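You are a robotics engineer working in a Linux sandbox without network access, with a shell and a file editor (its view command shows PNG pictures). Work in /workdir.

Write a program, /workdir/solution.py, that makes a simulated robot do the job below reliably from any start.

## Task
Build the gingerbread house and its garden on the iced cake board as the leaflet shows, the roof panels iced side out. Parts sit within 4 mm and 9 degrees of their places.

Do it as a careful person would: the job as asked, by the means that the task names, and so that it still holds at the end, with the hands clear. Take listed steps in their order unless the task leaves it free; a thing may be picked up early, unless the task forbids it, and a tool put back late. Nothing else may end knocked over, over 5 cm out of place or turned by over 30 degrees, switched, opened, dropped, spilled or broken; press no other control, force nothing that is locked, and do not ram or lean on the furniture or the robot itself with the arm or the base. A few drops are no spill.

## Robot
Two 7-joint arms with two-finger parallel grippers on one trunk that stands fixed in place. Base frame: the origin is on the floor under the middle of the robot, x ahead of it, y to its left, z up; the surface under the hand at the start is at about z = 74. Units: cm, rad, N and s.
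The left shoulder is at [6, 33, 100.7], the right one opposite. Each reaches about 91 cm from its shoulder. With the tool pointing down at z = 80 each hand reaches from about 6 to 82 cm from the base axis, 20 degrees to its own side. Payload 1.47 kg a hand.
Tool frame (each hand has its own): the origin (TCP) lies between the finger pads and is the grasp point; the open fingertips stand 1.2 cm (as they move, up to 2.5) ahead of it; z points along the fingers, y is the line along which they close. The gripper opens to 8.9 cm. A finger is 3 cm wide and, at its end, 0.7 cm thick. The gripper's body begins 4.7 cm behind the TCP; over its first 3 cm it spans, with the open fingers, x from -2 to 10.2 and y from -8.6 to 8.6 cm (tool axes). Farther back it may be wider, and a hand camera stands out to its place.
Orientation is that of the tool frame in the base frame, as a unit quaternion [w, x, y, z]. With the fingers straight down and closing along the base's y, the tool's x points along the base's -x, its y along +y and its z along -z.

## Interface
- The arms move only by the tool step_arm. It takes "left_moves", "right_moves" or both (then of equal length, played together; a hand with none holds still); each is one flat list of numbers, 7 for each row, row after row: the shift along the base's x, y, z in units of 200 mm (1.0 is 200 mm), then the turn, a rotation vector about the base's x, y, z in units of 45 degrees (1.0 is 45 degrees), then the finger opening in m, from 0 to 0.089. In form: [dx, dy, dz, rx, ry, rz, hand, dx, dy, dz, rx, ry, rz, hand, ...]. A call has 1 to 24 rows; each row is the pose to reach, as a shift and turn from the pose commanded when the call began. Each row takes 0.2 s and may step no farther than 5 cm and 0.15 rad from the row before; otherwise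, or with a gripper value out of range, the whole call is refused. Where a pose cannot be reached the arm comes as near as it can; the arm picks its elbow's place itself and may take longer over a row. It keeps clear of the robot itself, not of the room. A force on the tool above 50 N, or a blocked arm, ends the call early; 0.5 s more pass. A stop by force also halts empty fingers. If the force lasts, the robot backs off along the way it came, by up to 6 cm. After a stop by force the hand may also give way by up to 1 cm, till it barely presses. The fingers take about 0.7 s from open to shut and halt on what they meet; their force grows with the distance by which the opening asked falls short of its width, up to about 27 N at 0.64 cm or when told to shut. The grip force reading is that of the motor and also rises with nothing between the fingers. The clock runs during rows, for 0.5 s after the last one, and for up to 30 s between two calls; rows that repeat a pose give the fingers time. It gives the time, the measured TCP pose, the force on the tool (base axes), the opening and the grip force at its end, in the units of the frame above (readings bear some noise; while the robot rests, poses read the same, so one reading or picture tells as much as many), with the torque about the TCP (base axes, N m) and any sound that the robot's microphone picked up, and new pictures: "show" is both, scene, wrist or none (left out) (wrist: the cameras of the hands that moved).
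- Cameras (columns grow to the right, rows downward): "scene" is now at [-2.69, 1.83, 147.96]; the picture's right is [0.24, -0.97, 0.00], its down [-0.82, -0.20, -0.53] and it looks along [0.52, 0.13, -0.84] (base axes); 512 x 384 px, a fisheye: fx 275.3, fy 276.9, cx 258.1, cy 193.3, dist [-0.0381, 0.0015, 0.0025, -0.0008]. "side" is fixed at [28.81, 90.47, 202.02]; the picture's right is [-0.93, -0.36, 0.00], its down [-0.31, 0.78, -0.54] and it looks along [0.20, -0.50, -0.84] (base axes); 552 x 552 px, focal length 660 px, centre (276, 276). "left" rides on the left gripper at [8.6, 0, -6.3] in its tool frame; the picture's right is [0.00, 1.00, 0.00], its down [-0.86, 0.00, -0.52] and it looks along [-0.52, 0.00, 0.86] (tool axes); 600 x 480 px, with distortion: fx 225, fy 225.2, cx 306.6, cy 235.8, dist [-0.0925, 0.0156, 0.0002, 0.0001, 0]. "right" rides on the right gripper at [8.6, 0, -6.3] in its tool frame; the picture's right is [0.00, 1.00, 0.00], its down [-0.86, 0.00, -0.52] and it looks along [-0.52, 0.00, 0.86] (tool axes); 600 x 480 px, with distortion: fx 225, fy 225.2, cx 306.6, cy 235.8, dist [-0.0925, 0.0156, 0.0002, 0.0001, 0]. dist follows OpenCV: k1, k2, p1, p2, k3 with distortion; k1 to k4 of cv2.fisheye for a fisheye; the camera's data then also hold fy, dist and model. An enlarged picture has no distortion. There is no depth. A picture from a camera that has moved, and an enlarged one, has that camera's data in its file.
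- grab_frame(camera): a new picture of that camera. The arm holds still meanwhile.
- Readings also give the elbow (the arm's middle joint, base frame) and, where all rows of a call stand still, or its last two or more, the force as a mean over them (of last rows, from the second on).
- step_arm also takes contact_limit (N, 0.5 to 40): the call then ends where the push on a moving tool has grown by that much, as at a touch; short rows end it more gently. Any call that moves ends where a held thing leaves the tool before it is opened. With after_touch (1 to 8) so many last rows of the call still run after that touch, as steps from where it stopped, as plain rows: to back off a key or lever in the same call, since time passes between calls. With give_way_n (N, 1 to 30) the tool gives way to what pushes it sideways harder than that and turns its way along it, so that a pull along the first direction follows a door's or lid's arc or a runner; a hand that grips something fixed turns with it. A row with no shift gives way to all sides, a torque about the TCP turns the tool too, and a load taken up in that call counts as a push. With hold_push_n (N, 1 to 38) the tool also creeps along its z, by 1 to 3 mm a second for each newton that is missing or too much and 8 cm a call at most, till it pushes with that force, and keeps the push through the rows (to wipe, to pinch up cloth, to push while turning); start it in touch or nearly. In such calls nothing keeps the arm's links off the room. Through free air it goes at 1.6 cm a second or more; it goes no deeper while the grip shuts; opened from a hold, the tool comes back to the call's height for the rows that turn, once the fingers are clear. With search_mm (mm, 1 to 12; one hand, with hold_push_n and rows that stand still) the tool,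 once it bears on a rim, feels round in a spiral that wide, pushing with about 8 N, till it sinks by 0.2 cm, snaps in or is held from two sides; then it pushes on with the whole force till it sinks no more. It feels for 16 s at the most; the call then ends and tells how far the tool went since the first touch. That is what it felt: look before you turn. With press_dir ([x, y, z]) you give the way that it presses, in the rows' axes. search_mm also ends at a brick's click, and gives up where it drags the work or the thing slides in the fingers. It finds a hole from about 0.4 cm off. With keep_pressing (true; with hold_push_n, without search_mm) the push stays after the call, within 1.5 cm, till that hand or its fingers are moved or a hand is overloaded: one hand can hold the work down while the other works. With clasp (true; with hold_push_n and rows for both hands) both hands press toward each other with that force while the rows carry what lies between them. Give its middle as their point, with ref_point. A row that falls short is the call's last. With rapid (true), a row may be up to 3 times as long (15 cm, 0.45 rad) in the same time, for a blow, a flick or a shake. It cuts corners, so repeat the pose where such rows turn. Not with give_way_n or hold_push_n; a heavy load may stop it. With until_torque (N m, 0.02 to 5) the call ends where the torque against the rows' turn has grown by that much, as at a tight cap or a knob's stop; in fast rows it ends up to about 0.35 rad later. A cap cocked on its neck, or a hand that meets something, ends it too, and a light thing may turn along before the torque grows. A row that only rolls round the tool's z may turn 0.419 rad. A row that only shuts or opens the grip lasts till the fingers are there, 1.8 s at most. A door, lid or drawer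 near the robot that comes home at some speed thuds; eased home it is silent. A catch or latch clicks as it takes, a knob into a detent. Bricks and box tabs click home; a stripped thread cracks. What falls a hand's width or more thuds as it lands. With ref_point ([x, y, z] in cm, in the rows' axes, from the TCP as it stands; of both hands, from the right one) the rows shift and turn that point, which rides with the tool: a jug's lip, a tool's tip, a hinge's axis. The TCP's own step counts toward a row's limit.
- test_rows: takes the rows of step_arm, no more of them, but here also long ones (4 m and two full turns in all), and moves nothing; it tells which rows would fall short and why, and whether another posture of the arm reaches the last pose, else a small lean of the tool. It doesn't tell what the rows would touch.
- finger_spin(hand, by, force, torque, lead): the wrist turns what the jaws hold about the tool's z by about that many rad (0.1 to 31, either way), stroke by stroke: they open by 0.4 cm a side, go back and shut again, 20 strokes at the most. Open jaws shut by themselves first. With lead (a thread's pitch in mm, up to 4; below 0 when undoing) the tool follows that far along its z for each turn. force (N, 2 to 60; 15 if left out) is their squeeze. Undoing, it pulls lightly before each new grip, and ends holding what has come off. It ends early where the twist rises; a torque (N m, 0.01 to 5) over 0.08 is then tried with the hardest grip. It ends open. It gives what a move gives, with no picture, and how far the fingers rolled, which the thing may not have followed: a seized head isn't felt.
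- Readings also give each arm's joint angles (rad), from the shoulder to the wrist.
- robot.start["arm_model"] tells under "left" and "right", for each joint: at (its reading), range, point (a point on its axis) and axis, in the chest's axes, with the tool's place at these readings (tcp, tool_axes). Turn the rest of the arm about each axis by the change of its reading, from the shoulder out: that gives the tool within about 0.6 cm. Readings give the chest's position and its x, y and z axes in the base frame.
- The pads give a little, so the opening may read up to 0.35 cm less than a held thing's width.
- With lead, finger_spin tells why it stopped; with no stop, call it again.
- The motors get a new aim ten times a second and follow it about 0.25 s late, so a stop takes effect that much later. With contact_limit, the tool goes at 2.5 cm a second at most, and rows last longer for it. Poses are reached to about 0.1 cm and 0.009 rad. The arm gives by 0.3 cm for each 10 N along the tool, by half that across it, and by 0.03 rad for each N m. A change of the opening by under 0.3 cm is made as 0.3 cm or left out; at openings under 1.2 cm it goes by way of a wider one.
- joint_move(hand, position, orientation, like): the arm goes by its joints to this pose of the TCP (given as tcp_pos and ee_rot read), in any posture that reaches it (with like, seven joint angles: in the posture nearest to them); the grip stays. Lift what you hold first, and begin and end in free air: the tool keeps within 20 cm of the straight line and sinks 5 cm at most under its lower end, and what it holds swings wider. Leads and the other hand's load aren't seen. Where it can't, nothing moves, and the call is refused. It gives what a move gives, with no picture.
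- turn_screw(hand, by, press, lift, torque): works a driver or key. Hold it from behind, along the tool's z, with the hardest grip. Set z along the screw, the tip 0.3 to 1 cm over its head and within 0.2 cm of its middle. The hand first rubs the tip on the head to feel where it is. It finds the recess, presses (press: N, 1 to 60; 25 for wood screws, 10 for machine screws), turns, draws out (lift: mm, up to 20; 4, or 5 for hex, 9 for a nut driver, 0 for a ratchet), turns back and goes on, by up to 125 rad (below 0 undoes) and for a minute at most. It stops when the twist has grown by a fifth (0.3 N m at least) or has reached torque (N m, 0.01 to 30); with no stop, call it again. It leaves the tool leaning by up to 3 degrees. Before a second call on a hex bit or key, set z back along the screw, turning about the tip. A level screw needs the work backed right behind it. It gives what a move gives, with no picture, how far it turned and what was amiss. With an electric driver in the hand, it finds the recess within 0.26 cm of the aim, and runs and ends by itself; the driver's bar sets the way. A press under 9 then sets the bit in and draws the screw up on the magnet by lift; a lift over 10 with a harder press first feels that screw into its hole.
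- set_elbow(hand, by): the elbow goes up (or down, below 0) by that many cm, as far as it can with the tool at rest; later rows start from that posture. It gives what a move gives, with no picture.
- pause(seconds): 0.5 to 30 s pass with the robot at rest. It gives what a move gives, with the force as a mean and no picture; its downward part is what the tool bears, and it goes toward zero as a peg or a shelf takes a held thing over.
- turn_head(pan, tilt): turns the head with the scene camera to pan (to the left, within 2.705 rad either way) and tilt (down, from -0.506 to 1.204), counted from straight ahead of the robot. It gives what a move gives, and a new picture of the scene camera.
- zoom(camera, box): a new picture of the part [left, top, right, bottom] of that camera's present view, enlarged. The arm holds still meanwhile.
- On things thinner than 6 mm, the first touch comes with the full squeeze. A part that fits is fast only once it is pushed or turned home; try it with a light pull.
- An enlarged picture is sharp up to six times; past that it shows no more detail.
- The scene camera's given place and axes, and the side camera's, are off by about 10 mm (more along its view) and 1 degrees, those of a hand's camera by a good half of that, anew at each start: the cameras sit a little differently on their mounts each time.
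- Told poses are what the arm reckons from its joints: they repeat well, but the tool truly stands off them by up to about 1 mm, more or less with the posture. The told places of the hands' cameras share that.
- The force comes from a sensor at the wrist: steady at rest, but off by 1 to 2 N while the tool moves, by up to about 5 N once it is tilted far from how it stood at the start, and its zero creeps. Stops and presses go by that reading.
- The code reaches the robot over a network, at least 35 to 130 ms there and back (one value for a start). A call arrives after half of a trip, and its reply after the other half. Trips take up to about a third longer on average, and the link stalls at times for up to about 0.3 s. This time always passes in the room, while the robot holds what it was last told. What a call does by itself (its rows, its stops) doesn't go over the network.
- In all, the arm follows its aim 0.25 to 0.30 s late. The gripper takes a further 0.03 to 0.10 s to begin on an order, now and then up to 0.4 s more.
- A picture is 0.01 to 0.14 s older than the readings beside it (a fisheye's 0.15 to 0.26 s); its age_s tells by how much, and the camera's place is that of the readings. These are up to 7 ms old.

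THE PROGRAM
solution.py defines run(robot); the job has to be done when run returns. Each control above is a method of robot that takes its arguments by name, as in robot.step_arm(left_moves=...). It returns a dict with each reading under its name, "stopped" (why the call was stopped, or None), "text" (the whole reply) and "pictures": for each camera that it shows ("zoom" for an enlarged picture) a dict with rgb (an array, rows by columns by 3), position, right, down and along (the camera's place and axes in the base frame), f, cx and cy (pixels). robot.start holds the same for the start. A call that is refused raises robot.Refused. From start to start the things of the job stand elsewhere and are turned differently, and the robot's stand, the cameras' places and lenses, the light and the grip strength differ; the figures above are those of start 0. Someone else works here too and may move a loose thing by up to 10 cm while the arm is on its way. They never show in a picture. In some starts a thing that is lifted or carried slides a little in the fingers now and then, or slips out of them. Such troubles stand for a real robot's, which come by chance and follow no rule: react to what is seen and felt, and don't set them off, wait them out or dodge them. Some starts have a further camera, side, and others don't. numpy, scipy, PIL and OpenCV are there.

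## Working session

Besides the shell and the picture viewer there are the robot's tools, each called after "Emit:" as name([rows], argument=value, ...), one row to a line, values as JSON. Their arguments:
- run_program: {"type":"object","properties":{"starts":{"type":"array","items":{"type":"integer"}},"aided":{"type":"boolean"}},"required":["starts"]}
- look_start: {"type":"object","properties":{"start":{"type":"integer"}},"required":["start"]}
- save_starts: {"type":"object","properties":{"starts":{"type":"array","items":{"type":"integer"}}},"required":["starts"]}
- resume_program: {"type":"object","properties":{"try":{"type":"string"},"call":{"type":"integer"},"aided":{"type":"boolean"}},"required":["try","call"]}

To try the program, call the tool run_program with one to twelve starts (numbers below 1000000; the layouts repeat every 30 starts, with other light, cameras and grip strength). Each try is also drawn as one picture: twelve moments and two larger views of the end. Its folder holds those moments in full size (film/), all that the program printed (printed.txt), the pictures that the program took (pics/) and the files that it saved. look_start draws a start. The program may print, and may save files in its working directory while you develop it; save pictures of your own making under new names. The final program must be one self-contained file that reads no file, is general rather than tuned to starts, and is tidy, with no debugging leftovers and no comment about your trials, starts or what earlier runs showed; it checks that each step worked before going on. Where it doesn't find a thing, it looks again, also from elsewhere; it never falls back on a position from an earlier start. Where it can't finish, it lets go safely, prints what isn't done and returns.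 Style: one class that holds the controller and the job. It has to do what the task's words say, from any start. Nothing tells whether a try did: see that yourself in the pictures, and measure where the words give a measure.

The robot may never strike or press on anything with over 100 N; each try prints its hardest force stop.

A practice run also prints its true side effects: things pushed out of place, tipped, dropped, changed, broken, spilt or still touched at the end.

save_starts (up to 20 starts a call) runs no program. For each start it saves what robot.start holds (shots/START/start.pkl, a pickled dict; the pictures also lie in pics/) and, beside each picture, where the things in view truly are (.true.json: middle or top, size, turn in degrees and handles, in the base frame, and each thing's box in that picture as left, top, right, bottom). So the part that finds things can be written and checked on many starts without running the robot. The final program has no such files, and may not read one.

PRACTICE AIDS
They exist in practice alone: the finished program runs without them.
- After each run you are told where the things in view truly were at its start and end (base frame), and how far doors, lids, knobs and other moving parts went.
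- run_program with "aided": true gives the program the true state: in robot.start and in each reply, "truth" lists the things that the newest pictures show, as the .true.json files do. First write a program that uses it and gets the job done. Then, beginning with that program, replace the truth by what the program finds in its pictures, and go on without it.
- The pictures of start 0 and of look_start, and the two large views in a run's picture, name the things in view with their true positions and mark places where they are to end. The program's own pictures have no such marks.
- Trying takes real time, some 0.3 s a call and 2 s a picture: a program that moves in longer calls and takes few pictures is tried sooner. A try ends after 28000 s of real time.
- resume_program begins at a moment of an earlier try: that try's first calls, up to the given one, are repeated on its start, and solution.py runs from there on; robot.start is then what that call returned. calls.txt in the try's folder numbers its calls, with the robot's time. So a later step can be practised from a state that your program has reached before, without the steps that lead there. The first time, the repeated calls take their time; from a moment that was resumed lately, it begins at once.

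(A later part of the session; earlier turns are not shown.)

```bash
cd /workdir; cat src/f_see.py src/g_ready.py
```

```text
    # ------------------------------------------------------------ seeing

    def new_view(self, hand, picture):
        told = frame(*picture["position"])
        axes = np.array([picture["right"], picture["down"], picture["along"]]).T
        told[:3, :3] = Rotation.from_matrix(axes).as_matrix()
        logs = np.log(cv2.GaussianBlur(picture["rgb"].astype(np.float32), (0, 0), 0.7) + 12)
        gripper = mesh(*sum(hand_solids(self.opening(hand)), []))
        return Record(hand=hand, told=told, camera=told, gripper=gripper, logs=logs,
                      size=logs.shape[1::-1], f=picture["f"], centre=np.array([picture["cx"], picture["cy"]]))

    def snap(self, hand, points=None):
        """A picture from a hand's camera: all that it sees, or enlarged round the given points."""
        lens = hand.lens
        size = np.array(lens["rgb"].shape[1::-1], float)
        low, high = np.zeros(2), size
        if points is not None:
            seen = apply(inv(self.tool(hand) @ CAMERA @ nudge(hand.mount)), points)
            rays = np.clip(seen[:, :2] / np.maximum(seen[:, 2:], 1.0), -1.5, 1.5)
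            r2 = np.sum(rays ** 2, axis=1, keepdims=True)
            pixels = rays * (1 + lens["dist"][0] * r2 + lens["dist"][1] * r2 ** 2) * lens["f"] + (lens["cx"], lens["cy"])
            low, high = np.clip([pixels.min(0) - 8, pixels.max(0) + 8], 0, size)
            span = size * np.clip(np.max((high - low) / size), 0.2, 1)
            low = np.clip((low + high - span) / 2, 0, size - span)
            high = low + span
        box = [int(edge) for edge in (*low, *high)]
        return self.new_view(hand, self.robot.zoom(camera=hand.name, box=box)["pictures"]["zoom"])

    def vantages(self, hand, point, distance, slants=(10, 25, 40, 55), bearings=None):
        """The free tool poses that give a view of a point, the best first.

        The camera stands slanted from the upright towards one of the bearings, or towards the shoulder.
        """
        relief, here = self.relief(), self.tool(hand)
        bearings = [heading(hand.shoulder - point)] if bearings is None else bearings
        choices = list(itertools.product(bearings, slants, (0, 6, 12), range(0, 360, 30)))
        poses = np.array([frame(*point, bearing, slant) @ hand_pose(0, 0, distance + more, spin, -18)
                          for bearing, slant, more, spin in choices]) @ frame(*-CAMERA[:3, 3])
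        costs = (self.strain(hand, poses) + np.array(choices) @ (0, 1 / 30, 1 / 3, 0)
                 + Rotation.from_matrix(here[:3, :3].T @ poses[:, :3, :3]).magnitude() / 3)
        for index in np.argsort(costs)[:np.sum(costs < 10)]:
            sight = np.linspace(point, apply(poses[index], CAMERA[:3, 3]), 30)[5:]
            if (self.crowding(hand, raised(poses[index], -2), hand.gap, relief) == 0
                    and self.headroom(relief.exact, sight) > 0):
                yield poses[index]

    def look_from(self, hand, pose, point, radius):
        """A picture of what lies round a point, with the hand at a pose."""
        if pose is None:
            raise Trouble(f"the {hand.name} hand gets no view of a place")
        self.travel(hand, pose, rest=2)
        return self.snap(hand, point + radius * grid((-1, 1), (-1, 1), (0,)))

    def look_at(self, hand, point, radius, distance, **angles):
        return self.look_from(hand, next(self.vantages(hand, point, distance, **angles), None), point, radius)

    @staticmethod
    def eye(view):
        """Takes the base frame to the camera's."""
        return inv(view.camera @ nudge(view.hand.mount))

    def draw(self, view):
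        """The scene as it should look: a list of its bodies, inverse depths, and the body at each pixel."""
        eye = self.eye(view)
        bodies = [Record(thing=thing, shape=shape, colour=colour, pose=eye @ self.pose(thing, view))
                  for thing in self.known() for shape, colour in thing.bodies]
        bodies.append(Record(thing=None, shape=view.gripper, colour=None, pose=eye @ view.camera @ inv(CAMERA)))
        near, owner = render(view, [(body.shape, body.pose) for body in bodies])
        owner[cv2.dilate(np.uint8(owner == len(bodies) - 1), np.ones((7, 7))) > 0] = len(bodies) - 1
        return bodies, near, owner

    def edge_marks(self, view, thing, reach):
        """Where the outlines of a thing should show, and where the picture has them."""
        bodies, near, owner = self.draw(view)
        colours = chroma(np.array([COLOURS.get(body.colour, np.full(3, np.nan)) for body in bodies]
                                  + [COLOURS["table"]]))
        to_thing = inv(self.eye(view) @ self.pose(thing, view))
        marks = [np.zeros((0, 9))]
        for index, body in enumerate(bodies[:-1]):
            rides = body.thing.on is thing and thing is not self.board
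            if not (body.thing is thing or rides) or body.colour == "icing":
                continue
            points, outward = outline_points(view, body.shape, body.pose)
            points = apply(body.pose, points)
            pixels = project(view, points)
            within, beyond, farther = (sample(owner, pixels + d * outward, cv2.INTER_NEAREST) for d in (-1.5, 2, 3.5))
            contrast = colours[index] - colours[beyond]
            depth = 1 / np.maximum(sample(near, pixels - 1.5 * outward, cv2.INTER_NEAREST), 1e-6)
            shows = (inside(view, pixels, 5) & (within == index) & (beyond == farther)
                     & (depth > points[:, 2] - 1.5) & (norm(contrast, axis=1) > 0.1))
            if shows.any():
                points, outward, pixels = points[shows], outward[shows], pixels[shows]
                scale = view.f / np.median(points[:, 2])
                offset, strength = find_edges(view, pixels, outward, contrast[shows], int(max(2, reach * scale)))
                marks.append(np.column_stack([apply(to_thing, points), outward, pixels + offset[:, None] * outward,
                                              strength, np.full(len(points), scale)]))
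        marks = np.vstack(marks)
        return Record(view=view, points=marks[:, :3], outward=marks[:, 3:5], found=marks[:, 5:7],
                      clear=marks[:, 7] > 0.3, scale=marks[:, 8])

    def fit(self, thing, views, slack, reach):
        """Moves a thing till its outlines lie on the pictures' edges; gives the share that does.

        slack is how far it may move along and about its own axes, reach how far off an edge is looked for.
        """
        carrier, start = self.pose(thing) @ inv(thing.local), thing.local
        slack = np.r_[0.5, slack] + 1e-4
        x = np.zeros(len(slack))

        def misses(x, marks):
            pixels = project(marks.view, apply(self.eye(marks.view) @ carrier @ start @ nudge(x[1:]), marks.points))
            return dot(pixels - marks.found, marks.outward) + x[0]

        while True:
            sets = [self.edge_marks(view, thing, reach) for view in views]
            scales = np.concatenate([marks.scale for marks in sets])
            if len(scales) < 12:
                return 0.0
            x = solve(lambda x: np.concatenate([misses(x, marks)[marks.clear] for marks in sets]),
                      x, slack, max(0.6, 0.2 * reach * np.median(scales)))
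            thing.local = start @ nudge(x[1:])
            if reach < 0.13:
                break
            reach *= 0.6
        errors = np.concatenate([np.where(marks.clear, np.abs(misses(x, marks)), np.inf) for marks in sets])
        return np.mean(errors < np.maximum(1.0, 0.05 * scales))

    def fit_plate(self, plate, view, reach):
        """Fits a plate that lies on the table. What it seems off in height and tilt is put down to the view."""
        view.camera = view.told
        support = self.fit(plate, [view], (2, 2, 0.5 * reach, 0.5 * reach, 0.5 * reach, 5), reach)
        fitted, plate.local = plate.local, level(plate.local, TABLE)
        view.camera = plate.local @ inv(fitted) @ view.told
        return support

    # ------------------------------------------------------------ searching

    def overview(self, hand, x, y):
        """A wide picture from high above a point of the table, never twice from quite the same place."""
        x, y = (x, y) + self.chance.uniform(-2, 2, 2)
        outward = np.array([x, y]) - hand.shoulder[:2]
        lean = np.interp(norm(outward), (45, 65), (-5, -25))
        self.travel(hand, self.within_reach(hand, hand_pose(x, y, 103, 180 + heading(outward), lean)), rest=1)
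        view = self.snap(hand)
        self.take_tint(view)
        return view

    def take_tint(self, view):
        """The table's colour in this camera: that of the bluer half of what lies in the work area."""
        pixels = project(view, apply(self.eye(view), grid(np.arange(30, 85), np.arange(-38, 60), (TABLE,))))
        logs = sample(view.logs, pixels[inside(view, pixels) & (pixels[:, 1] < view.centre[1] + 0.2 * view.f)])
        blueness = logs[:, 2] - logs[:, 0]
        view.hand.tint = np.median(logs[blueness > np.percentile(blueness, 80) - 0.06], axis=0)
        view.tint = view.hand.tint

    def spread_out(self, view, image, points):
        """An image laid on points of the room; nan where the camera does not see them."""
        seen = apply(self.eye(view), points)
        pixels = project(view, seen)
        if not hasattr(view, "fingers"):
            _, owner = render(view, [(view.gripper, self.eye(view) @ view.camera @ inv(CAMERA))])
            view.fingers = cv2.dilate(np.uint8(owner == 0), disc(12))
        shows = inside(view, pixels) & (seen[..., 2] > 5) & (sample(view.fingers, pixels, cv2.INTER_NEAREST) == 0)
        return np.where(shows, sample(image, pixels), np.nan)

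    def landmarks(self, plate):
        """Groups of points by which a plate is known, each with its colour."""
        half = plate.bodies[0][0].verts.max(0)
        flat = grid(*(np.arange(-h - 1.25, h + 1.5, 0.5) for h in half[:2]))
        out = np.max(np.abs(flat) - half[:2], axis=1)
        groups = [("table", np.insert(flat[out > 0.5], 2, 0, axis=1)),
                  (plate.bodies[0][1], np.insert(flat[(out < -0.5) & (out > -2)], 2, half[2], axis=1))]
        if plate is self.board:
            rails = skin(plate.bodies[1][0])
            apart = np.array([norm(rails[:, :2] - point, axis=1).min() for point in flat])
            groups += [("table", rails), ("icing", np.insert(flat[(out < -2) & (apart > 1)], 2, half[2], axis=1))]
        for colour in ("brown", "green"):
            points = [apply(part.local, skin(shape)) for part in self.parts if part.on is plate
                      for shape, its in part.bodies if its == colour]
            if points:
                points = np.vstack(points)
                groups.append((colour, points[points[:, 2] > half[2] + 1.2]))
        pick = np.random.default_rng(0)
        return [(colour, points[pick.permutation(len(points))[:110]]) for colour, points in groups]

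    def search_plate(self, plate, views):
        """Finds a plate anywhere in wide pictures. Gives the share of its outlines that fit."""
        names = ["table", "icing", "rack", "brown", "green"]
        looks = [likeness(view.logs - view.tint, names) for view in views]
        floor = plan_points(2)

        @functools.cache
        def layer(colour, height):
            stack = np.array([self.spread_out(view, look[..., names.index(colour)].copy(), floor + (0, 0, height))
                              for view, look in zip(views, looks)])
            mean = (np.nansum(stack, axis=0) + 0.03) / (np.sum(np.isfinite(stack), axis=0) + 0.1)
            return np.pad(np.float32(mean), 50)

        groups, peaks = self.landmarks(plate), []
        rows, columns = floor.shape[:2]
        for yaw in range(0, 360, 4):
            score = np.zeros((rows // 2, columns // 2), np.float32)
            for colour, points in groups:
                total = np.zeros_like(score)
                for x, y, z in apply(frame(yaw=yaw), points):
                    row, column = 50 - round(2 * y), 50 + round(2 * x)
                    total += layer(colour, 1.5 * round(z / 1.5))[row:row + rows:2, column:column + columns:2]
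                score += total / len(points)
            row, column = np.unravel_index(np.argmax(score), score.shape)
            peaks.append((score[row, column], frame(*floor[2 * row, 2 * column], yaw)))
        best = max(peaks, key=lambda peak: peak[0])[1]
        turned = max((peak for peak in peaks if peak[1][:3, 0] @ best[:3, 0] < 0), key=lambda peak: peak[0])[1]
        results = []
        for guess in (best, turned):
            plate.local = guess
            view = max(views, key=lambda view: len(self.edge_marks(view, plate, 0.1).points))
            results.append((self.fit_plate(plate, view, 2.0), plate.local))
        support, plate.local = max(results, key=lambda result: result[0])
        return support

    def map_table(self, views):
        """Marks on the plan where the table is, and where the leaflet or a wall may stand."""
        floor = plan_points()
        stack = np.array([self.spread_out(view, likeness(view.logs - view.tint, ["table", "icing", "rack"])[..., 0].copy(),
                                          floor) for view in views])
        bare = cv2.morphologyEx(np.uint8(np.any(stack > 0.5, axis=0)), cv2.MORPH_OPEN, disc(4))
        count, labels, stats, _ = cv2.connectedComponentsWithStats(bare)
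        main = np.uint8(labels == 1 + np.argmax(stats[1:, cv2.CC_STAT_AREA]))
        table = cv2.fillConvexPoly(np.zeros_like(main), cv2.convexHull(cv2.findNonZero(main)), 1)
        self.table, self.barred = table > 0, None
        covered = cv2.dilate(np.uint8(self.relief().exact > TABLE + 0.2), disc(3 / CELL))
        unknown = cv2.morphologyEx(np.uint8((bare == 0) & (covered == 0)), cv2.MORPH_OPEN, disc(3 / CELL))
        beyond = cv2.distanceTransform(1 - table, cv2.DIST_L2, 3) * CELL > 13
        self.barred = (unknown > 0) & (floor[..., 0] > 82) & self.table | beyond & (floor[..., 0] > 25)

    @staticmethod
    def coloured(view, colour):
        """The pixels that have a colour."""
        tones = chroma(view.logs - view.hand.tint)
        strength = tones @ np.float32(unit(chroma(COLOURS[colour])))
        return (strength > 0.45 * norm(chroma(COLOURS[colour]))) & (strength > 0.975 * norm(tones, axis=-1))

    def coverage(self, view, part):
        """The share of the pixels where a part should show that have its colour."""
        bodies, _, owner = self.draw(view)
        mine = owner == next(index for index, body in enumerate(bodies) if body.thing is part)
        return np.sum(self.coloured(view, part.bodies[0][1]) & mine) / (np.sum(mine) + 10)

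    def stains(self, view, part):
        """The pixels of a part's colour, those of them that nothing known explains, and the known inverse depths."""
        colour = part.bodies[0][1]
        bodies, near, owner = self.draw(view)
        alike = [index for index, body in enumerate(bodies) if body.thing is not part and body.colour not in ("icing", "rack")
                 and (body.colour is None or unit(chroma(COLOURS[body.colour])) @ unit(chroma(COLOURS[colour])) > 0.9)]
        eye = inv(self.eye(view))
        brush = disc(min(0.45 * view.f / (eye[2, 3] - TABLE), 12))
        every = np.uint8(self.coloured(view, colour))
        if not part.soft:
            every = cv2.morphologyEx(every, cv2.MORPH_CLOSE, brush)
        return every, every & (cv2.dilate(np.uint8(np.isin(owner, alike)), brush) == 0), near

    def blobs(self, view, part):
        """Where unexplained patches of a part's colour and size lie on the table, the likeliest first."""
        eye = inv(self.eye(view))
        _, _, stats, middles = cv2.connectedComponentsWithStats(self.stains(view, part)[1])
        found = []
        for pixels, middle in zip(stats[1:, cv2.CC_STAT_AREA], middles[1:]):
            ray = np.r_[(middle - view.centre) / view.f, 1]
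            way, floor = eye[:3, :3] @ ray, TABLE
            for _ in range(2):
                depth = (floor + 0.8 - eye[2, 3]) / min(way[2], -1e-3)
                point = eye[:3, 3] + depth * way
                floor = self.floor_at(point)
            area = pixels * (depth / view.f) ** 2 / norm(ray)
            if (pixels > 10 and 1.0 < area < 2 * part.area
                    and sample(np.uint8(self.table & ~self.barred), on_plan(point[None]), cv2.INTER_NEAREST)[0]):
                found.append((abs(area - part.area), point))
        return [point for _, point in sorted(found, key=lambda entry: entry[0])]

    # ------------------------------------------------------------ getting ready

    def calibrate(self, hand):
        """Finds how the camera sits on its hand, from views of the board with the hand turned about."""
        point = apply(self.board.local, (0, 0, ICING))
        poses = list(self.vantages(hand, point, 20, (5, 25, 40, 50), heading(hand.shoulder - point) + np.arange(0, 360, 60)))
        strains = [self.strain(hand, pose) for pose in poses]
        marks = [np.r_[apply(pose, CAMERA[:3, 3]) / 12, pose[:3, 0]] for pose in poses]
        chosen = [0] * bool(poses)
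        while 0 < len(chosen) < 5:
            chosen.append(np.argmax([min(norm(mark - marks[other]) for other in chosen) - strain / 2
                                     for mark, strain in zip(marks, strains)]))
        chosen.sort(key=lambda index: self.wrist(hand, poses[index]).twist)
        sightings, worst = [], np.inf
        for index in chosen:
            view = self.look_from(hand, poses[index], point, 15)
            if self.track(self.board, view):
                sightings.append((view.told, self.eye(view) @ self.board.local))
                worst = self.reconcile(hand, sightings)
        if len(sightings) < 3 or worst > 8:
            raise Trouble(f"the {hand.name} camera's views of the board do not agree")

    def reconcile(self, hand, sightings):
        """Fits the camera's mount and the board's place to pairs of a told camera pose and the board as seen.

        Gives the worst miss, in units of what the arm is usually off.
        """
        def misses(x):
            board = self.board.local @ frame(*x[6:8], yaw=x[8])
            return np.concatenate([x[:6] / 0.6, *(six_of(inv(board) @ told @ nudge(x[:6]) @ seen) / np.repeat([0.05, 0.15], 3)
                                                  for told, seen in sightings)])

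        best = least_squares(misses, np.r_[hand.mount, 0, 0, 0])
        hand.mount, self.board.local = best.x[:6], self.board.local @ frame(*best.x[6:8], yaw=best.x[8])
        return np.abs(best.fun).max()

    def track(self, plate, view):
        """Fits a plate to a new picture, and searches the picture if it is not where it was."""
        before, enough = plate.local, 0.7 if plate is self.board else 0.5
        for reach in (0.6, 2.0):
            if self.fit_plate(plate, view, reach) > enough:
                return True
            plate.local = before
        view.tint = view.hand.tint
        if self.search_plate(plate, [view]) > enough:
            return True
        plate.local = before
        return False

    def inspect(self, plate, hand):
        """Looks a plate up, from farther off if it is not where it was."""
        for distance, radius in ((24, 17), (34, 34)):
            if self.track(plate, self.look_at(hand, raised(plate.local, 2)[:3, 3], radius, distance)):
                return
        raise Trouble(f"the {plate.name} is not to be seen")

    def confirm(self, plate, hand):
        """A picture from where the hand is, which must show the plate about where it was."""
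        before, view = plate.local, self.snap(hand)
        if not self.track(plate, view):
            self.inspect(plate, hand)
        elif np.abs(apply(inv(before) @ plate.local, plate.bodies[0][0].verts) - plate.bodies[0][0].verts).max() < 1.5:
            return view
        raise Trouble(f"the {plate.name} has moved")

    def survey(self):
        """Finds the table, the board, the racks and the gumdrops."""
        for hand in self.hands:
            self.fold(hand, hand.rest)
        views = [self.overview(hand, x, y) for hand, spots in ((self.right, ((45, -20), (66, -18))),
                                                               (self.left, ((45, 28), (66, 24)))) for x, y in spots]
        for plate in self.plates:
            if self.search_plate(plate, views) < 0.35:
                raise Trouble(f"the {plate.name} is not to be found")
        self.map_table(views)
        for rack in self.plates[1:]:
            self.calibrate(rack.hand)
            self.inspect(rack, rack.hand)
        self.map_table(views)
        for gumdrop in (part for part in self.parts if part.soft):
            seen = [point for view in views for point in self.blobs(view, gumdrop)]
            if seen:
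                point = max(seen, key=lambda point: sum(norm(point - other) < 2 for other in seen))
                self.attach(gumdrop, self.carrier_at(point), self.rest_poses(point)[0][0])
            else:
                self.find(gumdrop)
```

```bash
cd /workdir; cat src/h_layout.py src/j_panels.py
```

```text
    # ------------------------------------------------------------ bringing the plates within reach

    def strays(self):
        """The parts that stand or lie on the table itself."""
        return [part for part in self.parts if part.on is None and part.local is not None]

    def corners(self, thing):
        """The outline of a plate on the table, or of a square round a part."""
        if any(thing is plate for plate in self.plates):
            return apply(thing.local, thing.bodies[0][0].verts)[:, :2]
        return self.middle(thing)[:2] + (thing.size / 2 + 0.3) * grid((-1, 1), (-1, 1))

    def apart(self, a, b, offsets):
        """The gap between the outlines of two things, with b shifted by the offsets."""
        axes = np.array([(np.cos(turn), np.sin(turn)) for thing in (a, b)
                         for turn in np.radians(heading(self.pose(thing)[:3, 0]) + np.arange(0, 360, 90))])
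        gaps = (self.corners(b) @ axes.T).min(0) - (self.corners(a) @ axes.T).max(0)
        return np.max(gaps + offsets[..., :2] @ axes.T, axis=-1)

    def passes(self, a, b, start, end, margin=1.5):
        """Whether b gets by a on its way from one offset to another."""
        start, end = np.broadcast_arrays(start, end)
        least = min(margin, self.apart(a, b, np.zeros(2)) - 0.2)
        return self.apart(a, b, np.linspace(start, end, 14)).min(0) > least

    def effort(self, plate, shifts):
        """For each shift of a plate, how hard the work at it would be, and the shift itself."""
        far = norm(shifts, axis=1)
        total = 0.35 * far + 3 * (far > 0)
        for part in self.parts:
            if part.done or part.soft or plate is not self.board and (part.rack is not plate or part.loose):
                continue
            spots, lift = (self.places(part), part.entry + 2) if plate is self.board else ([part.home], 8)
            total += np.min([cost + sum(self.strain(part.rack.hand, shifted(raised(plate.local @ spot @ grasp, up), shifts))
                                        for up in (0, lift)) / 2
                             for spot in spots for cost, grasp in self.grasps(part)], axis=0)
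        room = cv2.erode(np.uint8(self.table & ~self.barred), disc(1.5 / CELL))
        on_table = sample(room, on_plan(self.corners(plate) + shifts[:, None, :2]), cv2.INTER_NEAREST).all(1)
        total[~on_table & (far > 0)] = np.inf
        for stray in self.strays():
            total += 3 * ~self.passes(stray, plate, 0, shifts)
        return total

    def plan_layout(self):
        """The shifts, in their order, that bring every part and place within easy reach."""
        shifts = grid(np.arange(-36, 10, 1.5), np.arange(-30, 30.1, 1.5), (0,))
        efforts = [self.effort(plate, shifts) for plate in self.plates]
        best, plan = np.inf, None
        for index in np.argsort(efforts[0])[:250]:
            total, moves, board = efforts[0][index], [(self.board, shifts[index])], shifts[index]
            if total + efforts[1].min() + efforts[2].min() >= best:
                break
            for rack, effort in zip(self.plates[1:], efforts[1:]):
                before = self.passes(self.board, rack, 0, shifts) & self.passes(self.board, rack, shifts, shifts - board)
                after = self.passes(self.board, rack, 0, -board) & self.passes(self.board, rack, -board, shifts - board)
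                tight = np.maximum(5 - self.apart(self.board, rack, shifts - board), 0) ** 2 / 5
                costs = np.where(before | after, effort + tight, np.inf)
                choice = np.argmin(costs)
                total += costs[choice]
                moves.insert(len(moves) if after[choice] else 0, (rack, shifts[choice]))
            (first, one), (second, other) = (move for move in moves if move[0] is not self.board)
            if total < best and self.passes(first, second, 0, -one) and self.passes(first, second, -one, other - one):
                best, plan = total, moves
        if plan is None:
            raise Trouble("the board and the racks cannot be brought within reach")
        return [(plate, shift) for plate, shift in plan if shift.any()]

    def arrange(self):
        """Draws the board and the racks within easy reach, after clearing parts out of their way."""
        self.release()
        plan = self.plan_layout()
        log("   layout", [(plate.name, shift) for plate, shift in plan])
        swept = np.zeros(PLAN.size[::-1], np.uint8)
        for plate, shift in plan:
            outline = on_plan(np.vstack([self.corners(plate), self.corners(plate) + shift[:2]]))
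            cv2.fillConvexPoly(swept, cv2.convexHull(np.int32(outline)), 1)
        for stray in self.strays():
            if not all(self.passes(stray, plate, 0, shift) for plate, shift in plan):
                self.find(stray)
                self.ferry(stray, swept > 0)
        for plate, shift in plan:
            self.drawn.append((plate, plate.local[:3, 3]))
            self.slide(plate, plate.local[:3, 3] + shift)

    def put_back(self):
        """Slides the board and the racks back to where they stood, as far as their ways are free."""
        while self.drawn:
            plate, origin = self.drawn[-1]
            others = [other for other in self.plates + self.strays() if other is not plate]
            for share in (1, 0.8, 0.6):
                shift = share * (origin - plate.local[:3, 3])
                if all(self.passes(other, plate, 0, shift, 0.3) for other in others):
                    self.slide(plate, plate.local[:3, 3] + shift)
                    break
            self.drawn.pop()

    def slide(self, plate, goal):
        """Pinches a pair of a plate's rails and draws the plate to a point of the table."""
        for _ in range(4):
            shift = (goal - plate.local[:3, 3]) * (1, 1, 0)
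            if norm(shift) < 1.0:
                return
            hand, pinch = self.choose_pinch(plate, shift)
            hand.gap = 3.2
            self.travel(hand, raised(plate.local @ pinch, 7), rest=2)
            before = plate.local
            if not self.track(plate, self.snap(hand)):
                self.inspect(plate, hand)
            if norm((plate.local - before)[:3, 3]) > 1.0:
                continue
            start = plate.local @ pinch
            self.glide(hand, raised(start, 7), raised(start, 5))
            if not self.feel(hand, raised(start, 0.3), 6, 0.3):
                self.feel(hand, raised(start, -0.35), 3, 0.08)
            log("   pinch", self.tool(hand)[2, 3] - start[2, 3], self.state[hand.name + "_contact_force"])
            if self.tool(hand)[2, 3] < start[2, 3] + 0.1 and 1.2 < self.grip(hand, 0) < 1.9:
                self.attach(plate, hand)
                self.glide(hand, shifted(self.tool(hand), shift), stride=1.2)
                self.attach(plate, None)
            self.grip(hand, 2.8)
            self.lift(hand, 7, rest=2)
            if not self.track(plate, self.snap(hand)):
                self.inspect(plate, hand)
        raise Trouble(f"the {plate.name} does not slide")

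    def choose_pinch(self, plate, shift):
        """The hand and its pose, in the plate's frame, for a pull that runs near the plate's middle."""
        relief, options = self.relief(), []
        for part in self.parts:
            if part.name not in ("wall", "fence", "man", "roof panel") or plate is not self.board and part.rack is not plate:
                continue
            if plate is self.board and part.name == "roof panel":
                continue
            spot, spare = part.place if plate is self.board else part.home, part.foot / 2 - 1.5
            spare = min(spare, 1.2) if plate is self.board else spare
            for along, turn, hand in itertools.product((-spare, -spare / 2, 0, spare / 2, spare), (0, 180), self.hands):
                pinch = spot @ hand_pose(along, 0, 2.68, turn)
                pose = plate.local @ pinch
                lever = abs(np.cross(unit(shift), pose[:3, 3] - plate.local[:3, 3])[2])
                way = shifted(pose, np.outer((0, 0.5, 1, 0, 1), shift) + np.outer((0, 0, 0, 7, 7), (0, 0, 1)))
                twists = self.wrist(hand, way).twist
                cost = lever / 3 + self.strain(hand, way).max() + 0.3 * (hand is not self.busy)
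                if cost < np.inf and np.ptp(twists) < 90:
                    options.append((cost + self.crowding(hand, pose, 3.2, relief) / 2, hand, pinch))
        cost, hand, pinch = min(options, key=lambda option: option[0], default=(np.inf, None, None))
        if cost == np.inf:
            raise Trouble(f"no hold on the {plate.name}")
        return hand, pinch


    # ------------------------------------------------------------ choosing how to hold a part

    @staticmethod
    def grasps(part):
        """The tool's poses, in a part's frame, with which the part can go into its place; each with its cost."""
        if part.name == "candy stick":
            return [(abs(x) / 2 + 5 * up, hand_pose(x, 0, part.grip + up, turn))
                    for turn in (0, 180) for x in (0, -2, 2, -4, 4) for up in (0, 0.15)]
        leans = (0,) if part.name == "roof panel" else (0, -12, 12, -24, 24)
        return [((lean / 12) ** 2, hand_pose(0, 0, part.grip, turn, lean)) for turn in (0, 180) for lean in leans]

    def holds(self, part):
        """All ways to hold a panel or the stick: by its faces from any side, or edge to edge."""
        holds = [Record(cost=cost, grasp=grasp, gap=3.0, width=part.width) for cost, grasp in self.grasps(part)]
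        middle = part.cloud.mean(0)
        for turn, lean, overlap in itertools.product((0, 180), range(0, 360, 15), (3.2, 2.0)):
            aimed = hand_pose(*middle, turn, lean)
            rim = apply(inv(aimed), part.bodies[0][0].verts)[:, 2].min()
            holds.append(Record(cost=3.7 - overlap, grasp=aimed @ frame(z=rim + overlap - 2.5), gap=3.0, width=part.width))
        for (height, across, width, gap), face, turn, lean in itertools.product(
                part.spans, (0, 180), (0, 180), (-55, -45, -30, 30, 45, 55)):
            corner = frame(z=height, yaw=face, roll=90) @ hand_pose(0, 0, 0.08 - THICK / 2, across + turn, lean)
            grasp = corner @ frame(x=-1.5 * np.sign(lean), z=-fingertip(width))
            holds.append(Record(cost=1.5, grasp=grasp, gap=gap, width=width))
        return holds

    @staticmethod
    def places(part):
        """Where on the board a part is let go. A roof panel stands steeper then, to leave the finger room."""
        if part.name == "roof panel":
            return [part.place @ frame(y=THICK / 2, z=0.13, roll=11) @ frame(y=-THICK / 2)]
        return [raised(part.place, 0.45 * (part.name == "candy stick")) @ frame(yaw=yaw)
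                for yaw in range(0, 360, 15 if part.soft else 180)]

    def choose_place(self, hand, part, grasp, relief):
        """The cost of putting a part down with a grasp, and which way round that is done best."""
        options = []
        for place in self.places(part):
            pose = self.board.local @ place @ grasp
            cost = self.strain(hand, pose) + self.strain(hand, raised(pose, part.entry + 1))
            if cost < np.inf and part.soft:
                cost += self.crowding(hand, raised(pose, 0.3), 2.6, relief)
            elif cost < np.inf:
                cost += self.crowding(hand, pose, 2.0, relief, part.name not in ("roof panel", "candy stick"))
            options.append((cost, place))
        return min(options, key=lambda option: option[0])

    def plan_placing(self, part):
        """The best way to take a part as it stands and bring it straight to its place."""
        if part.soft:
            return self.plan_gumdrop(part, (self.board.local @ part.place)[None, :3, 3], part.entry + 0.05, (0,))
        hand, relief, best = part.rack.hand, self.relief(part), Record(cost=np.inf)
        for cost, grasp in self.grasps(part):
            pose = self.pose(part) @ grasp
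            cost += self.strain(hand, pose) + self.strain(hand, raised(pose, 6)) + self.crowding(hand, pose, 3.0, relief)
            if cost < best.cost and pose[2, 2] < -0.6:
                onward, place = self.choose_place(hand, part, grasp, relief)
                twists = self.wrist(hand, np.array([self.tool(hand), pose, self.board.local @ place @ grasp])).twist
                cost += onward + np.abs(np.diff(twists)).sum() / 400
                if cost < best.cost:
                    best = Record(cost=cost, hand=hand, grasp=grasp, gap=3.0, width=part.width)
        return best

    def free_spots(self, near, radius, avoid=None, part=None):
        """Points of the bare table with room round them, the nearest first."""
        bare = self.table & (self.relief(part).exact < TABLE + 0.2) & (True if avoid is None else ~avoid)
        room = cv2.distanceTransform(np.uint8(bare), cv2.DIST_L2, 3) * CELL
        points = plan_points(8)[room[::8, ::8] > radius]
        return points[np.argsort(norm((points - near)[:, :2], axis=1))]

    def free_hands(self, point):
        """The hands that hold nothing, the one that is handier for a point first."""
        hands = [hand for hand in self.hands if self.load(hand) is None]
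        return sorted(hands, key=lambda hand: norm(point - hand.shoulder) - 12 * (hand is self.busy))

    def easiest(self, hand, poses, gap, relief, extra=0):
        """The cost of the best of many tool poses, and that pose."""
        poses = poses.reshape(-1, 4, 4)
        costs = self.strain(hand, poses) + self.strain(hand, raised(poses, 6)) + extra
        best, choice = np.inf, None
        for index in np.argsort(costs)[:48]:
            if costs[index] < best:
                cost = costs[index] + self.crowding(hand, raised(poses[index], 0.1), gap, relief)
                if cost < best:
                    best, choice = cost, poses[index]
        return best, choice

    def plan_gumdrop(self, gumdrop, points, rim, tilts):
        """The best way to take a gumdrop and stand it on one of some points.

        The fingertips stay over a rim there. Let go at one of the tilts, it rocks back upright.
        Without tilts it is only moved, and put down as it lay.
        """
        pose, relief = self.pose(gumdrop), self.relief(gumdrop)
        waist = apply(pose, (0, 0, WAIST))
        up = pose[:3, 2] if tilts else np.array([0.0, 0.0, 1.0])
        facings = [TURNS] if up[2] > 0.98 else [frame(yaw=heading(up) + yaw)[None] for yaw in (0, 180)]
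        best = Record(cost=np.inf)
        for facing, lean, tilt, offset in itertools.product(facings, range(-60, 49, 6), tilts or [0], (0, -0.55, 0.55, -1.1, 1.1)):
            axis = (facing[0] @ hand_pose(0, 0, 0, 0, lean))[:3, :3].T @ up
            upright = lean if len(facing) > 1 else np.degrees(np.arctan2(-axis[0], -axis[2]))
            onward = upright - np.sign(upright) * tilt
            height = WAIST * np.cos(np.radians(tilt)) + 0.9 * np.sin(np.radians(tilt)) + 0.16 * (not tilts)
            leans = np.radians([lean, onward])
            rooms = np.array([waist[2] - self.floor_at(waist) - 0.1 - gumdrop.entry * (gumdrop.on is self.board), height - rim])
            depth = np.min((rooms - 1.5 * np.abs(np.sin(leans)) + offset * np.sin(leans)) / np.cos(leans))
            cost = np.sum(leans ** 2) * 2 + (tilt / 20) ** 2 + offset ** 2 / 3 + (max(0.5 - depth, 0) / 0.2) ** 2
            if abs(onward) > 62 or depth < 0.1 or cost > best.cost:
                continue
            pad = frame(-offset, 0, depth - 2.5)
            for hand in self.free_hands(waist):
                there, take = self.easiest(hand, shifted(facing @ hand_pose(0, 0, 0, 0, lean) @ pad, waist), 3.0, relief)
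                if cost + there < best.cost:
                    goals = shifted(TURNS @ hand_pose(0, 0, height, 0, onward) @ pad, points[:, None])
                    back, goal = self.easiest(hand, goals, 2.6, relief)
                    total = cost + there + back + 0.3 * (hand is not self.busy)
                    if total < best.cost:
                        place = goal @ inv(take) @ pose
                        best = Record(cost=total, hand=hand, grasp=inv(pose) @ take, gap=3.0, width=gumdrop.width,
                                      place=place, rest=level(place, TABLE) if tilts else place)
        return best

    def access(self, places, hands, relief, holds):
        """For each of many places of a part, the cost of getting at it there with one of some holds."""
        ways = list(itertools.product(hands, holds))
        if not ways or not len(places):
            return np.inf
        strains = np.array([self.strain(hand, places @ hold.grasp) for hand, hold in ways])
        costs = np.full(len(places), np.inf)
        for index in np.argsort(strains.min(0))[:300]:
            way = strains[:, index].argmin()
            hand, hold = ways[way]
            pose = raised(places[index] @ hold.grasp, 0.1)
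            costs[index] = strains[way, index] + self.crowding(hand, pose, hold.gap, relief)
        return costs

    def plan_turning(self, part, points):
        """The best way to bring a panel or the stick onto one of some points: upright, on its side or flat.

        It is put down so that a hand gets at it for the next step.
        """
        def downward(attitude, hold):
            return -attitude[2, :3] @ hold.grasp[:3, 2]

        def suits(attitude, hold):
            return downward(attitude, hold) > 0.55 and apply(attitude @ hold.grasp, hand_skin(hold.gap)[0])[:, 2].min() > -0.05

        def resting(attitude):
            corners = apply(attitude, part.bodies[0][0].verts)
            return shifted(attitude, -np.r_[corners.mean(0)[:2], corners[:, 2].min()])

        pose, relief, holds, best = self.pose(part), self.relief(part), self.holds(part), Record(cost=np.inf)
        attitudes = [(int(pitch % 180 > 0), resting(frame(pitch=pitch))) for pitch in part.stands]
        attitudes += [(2, resting(frame(roll=roll))) for roll in (-90, 90) if part.spans]
        for rank, attitude in attitudes:
            if best.cost < 30 * rank:
                break
            places = shifted(TURNS @ attitude, points[:, None]).reshape(-1, 4, 4)
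            suited = [hold for hold in holds if suits(attitude, hold)]
            if rank:
                onward = [hold for hold in suited if any(suits(aim, hold) for better, aim in attitudes if better < rank)]
            else:
                onward = [hold for hold in suited if downward(attitude, hold) > 0.99]
            extra = self.access(places, self.hands if rank else [part.rack.hand], relief, onward)
            for hold, hand in itertools.product(suited, self.free_hands(pose[:3, 3])):
                steep = np.array([downward(pose, hold), downward(attitude, hold)])
                cost = 30 * rank + hold.cost + 4 * np.sum((1 - steep) ** 2) + 0.3 * (hand is not self.busy)
                if steep[0] > 0.55 and cost < best.cost:
                    cost += self.easiest(hand, pose @ hold.grasp, hold.gap, relief)[0]
                    if cost < best.cost:
                        back, goal = self.easiest(hand, places @ hold.grasp, hold.gap, relief, extra)
                        if cost + back < best.cost:
                            place = goal @ inv(hold.grasp)
                            best = Record(cost=cost + back, hand=hand, grasp=hold.grasp, gap=hold.gap, width=hold.width,
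                                          place=place, rest=place)
        return best
```

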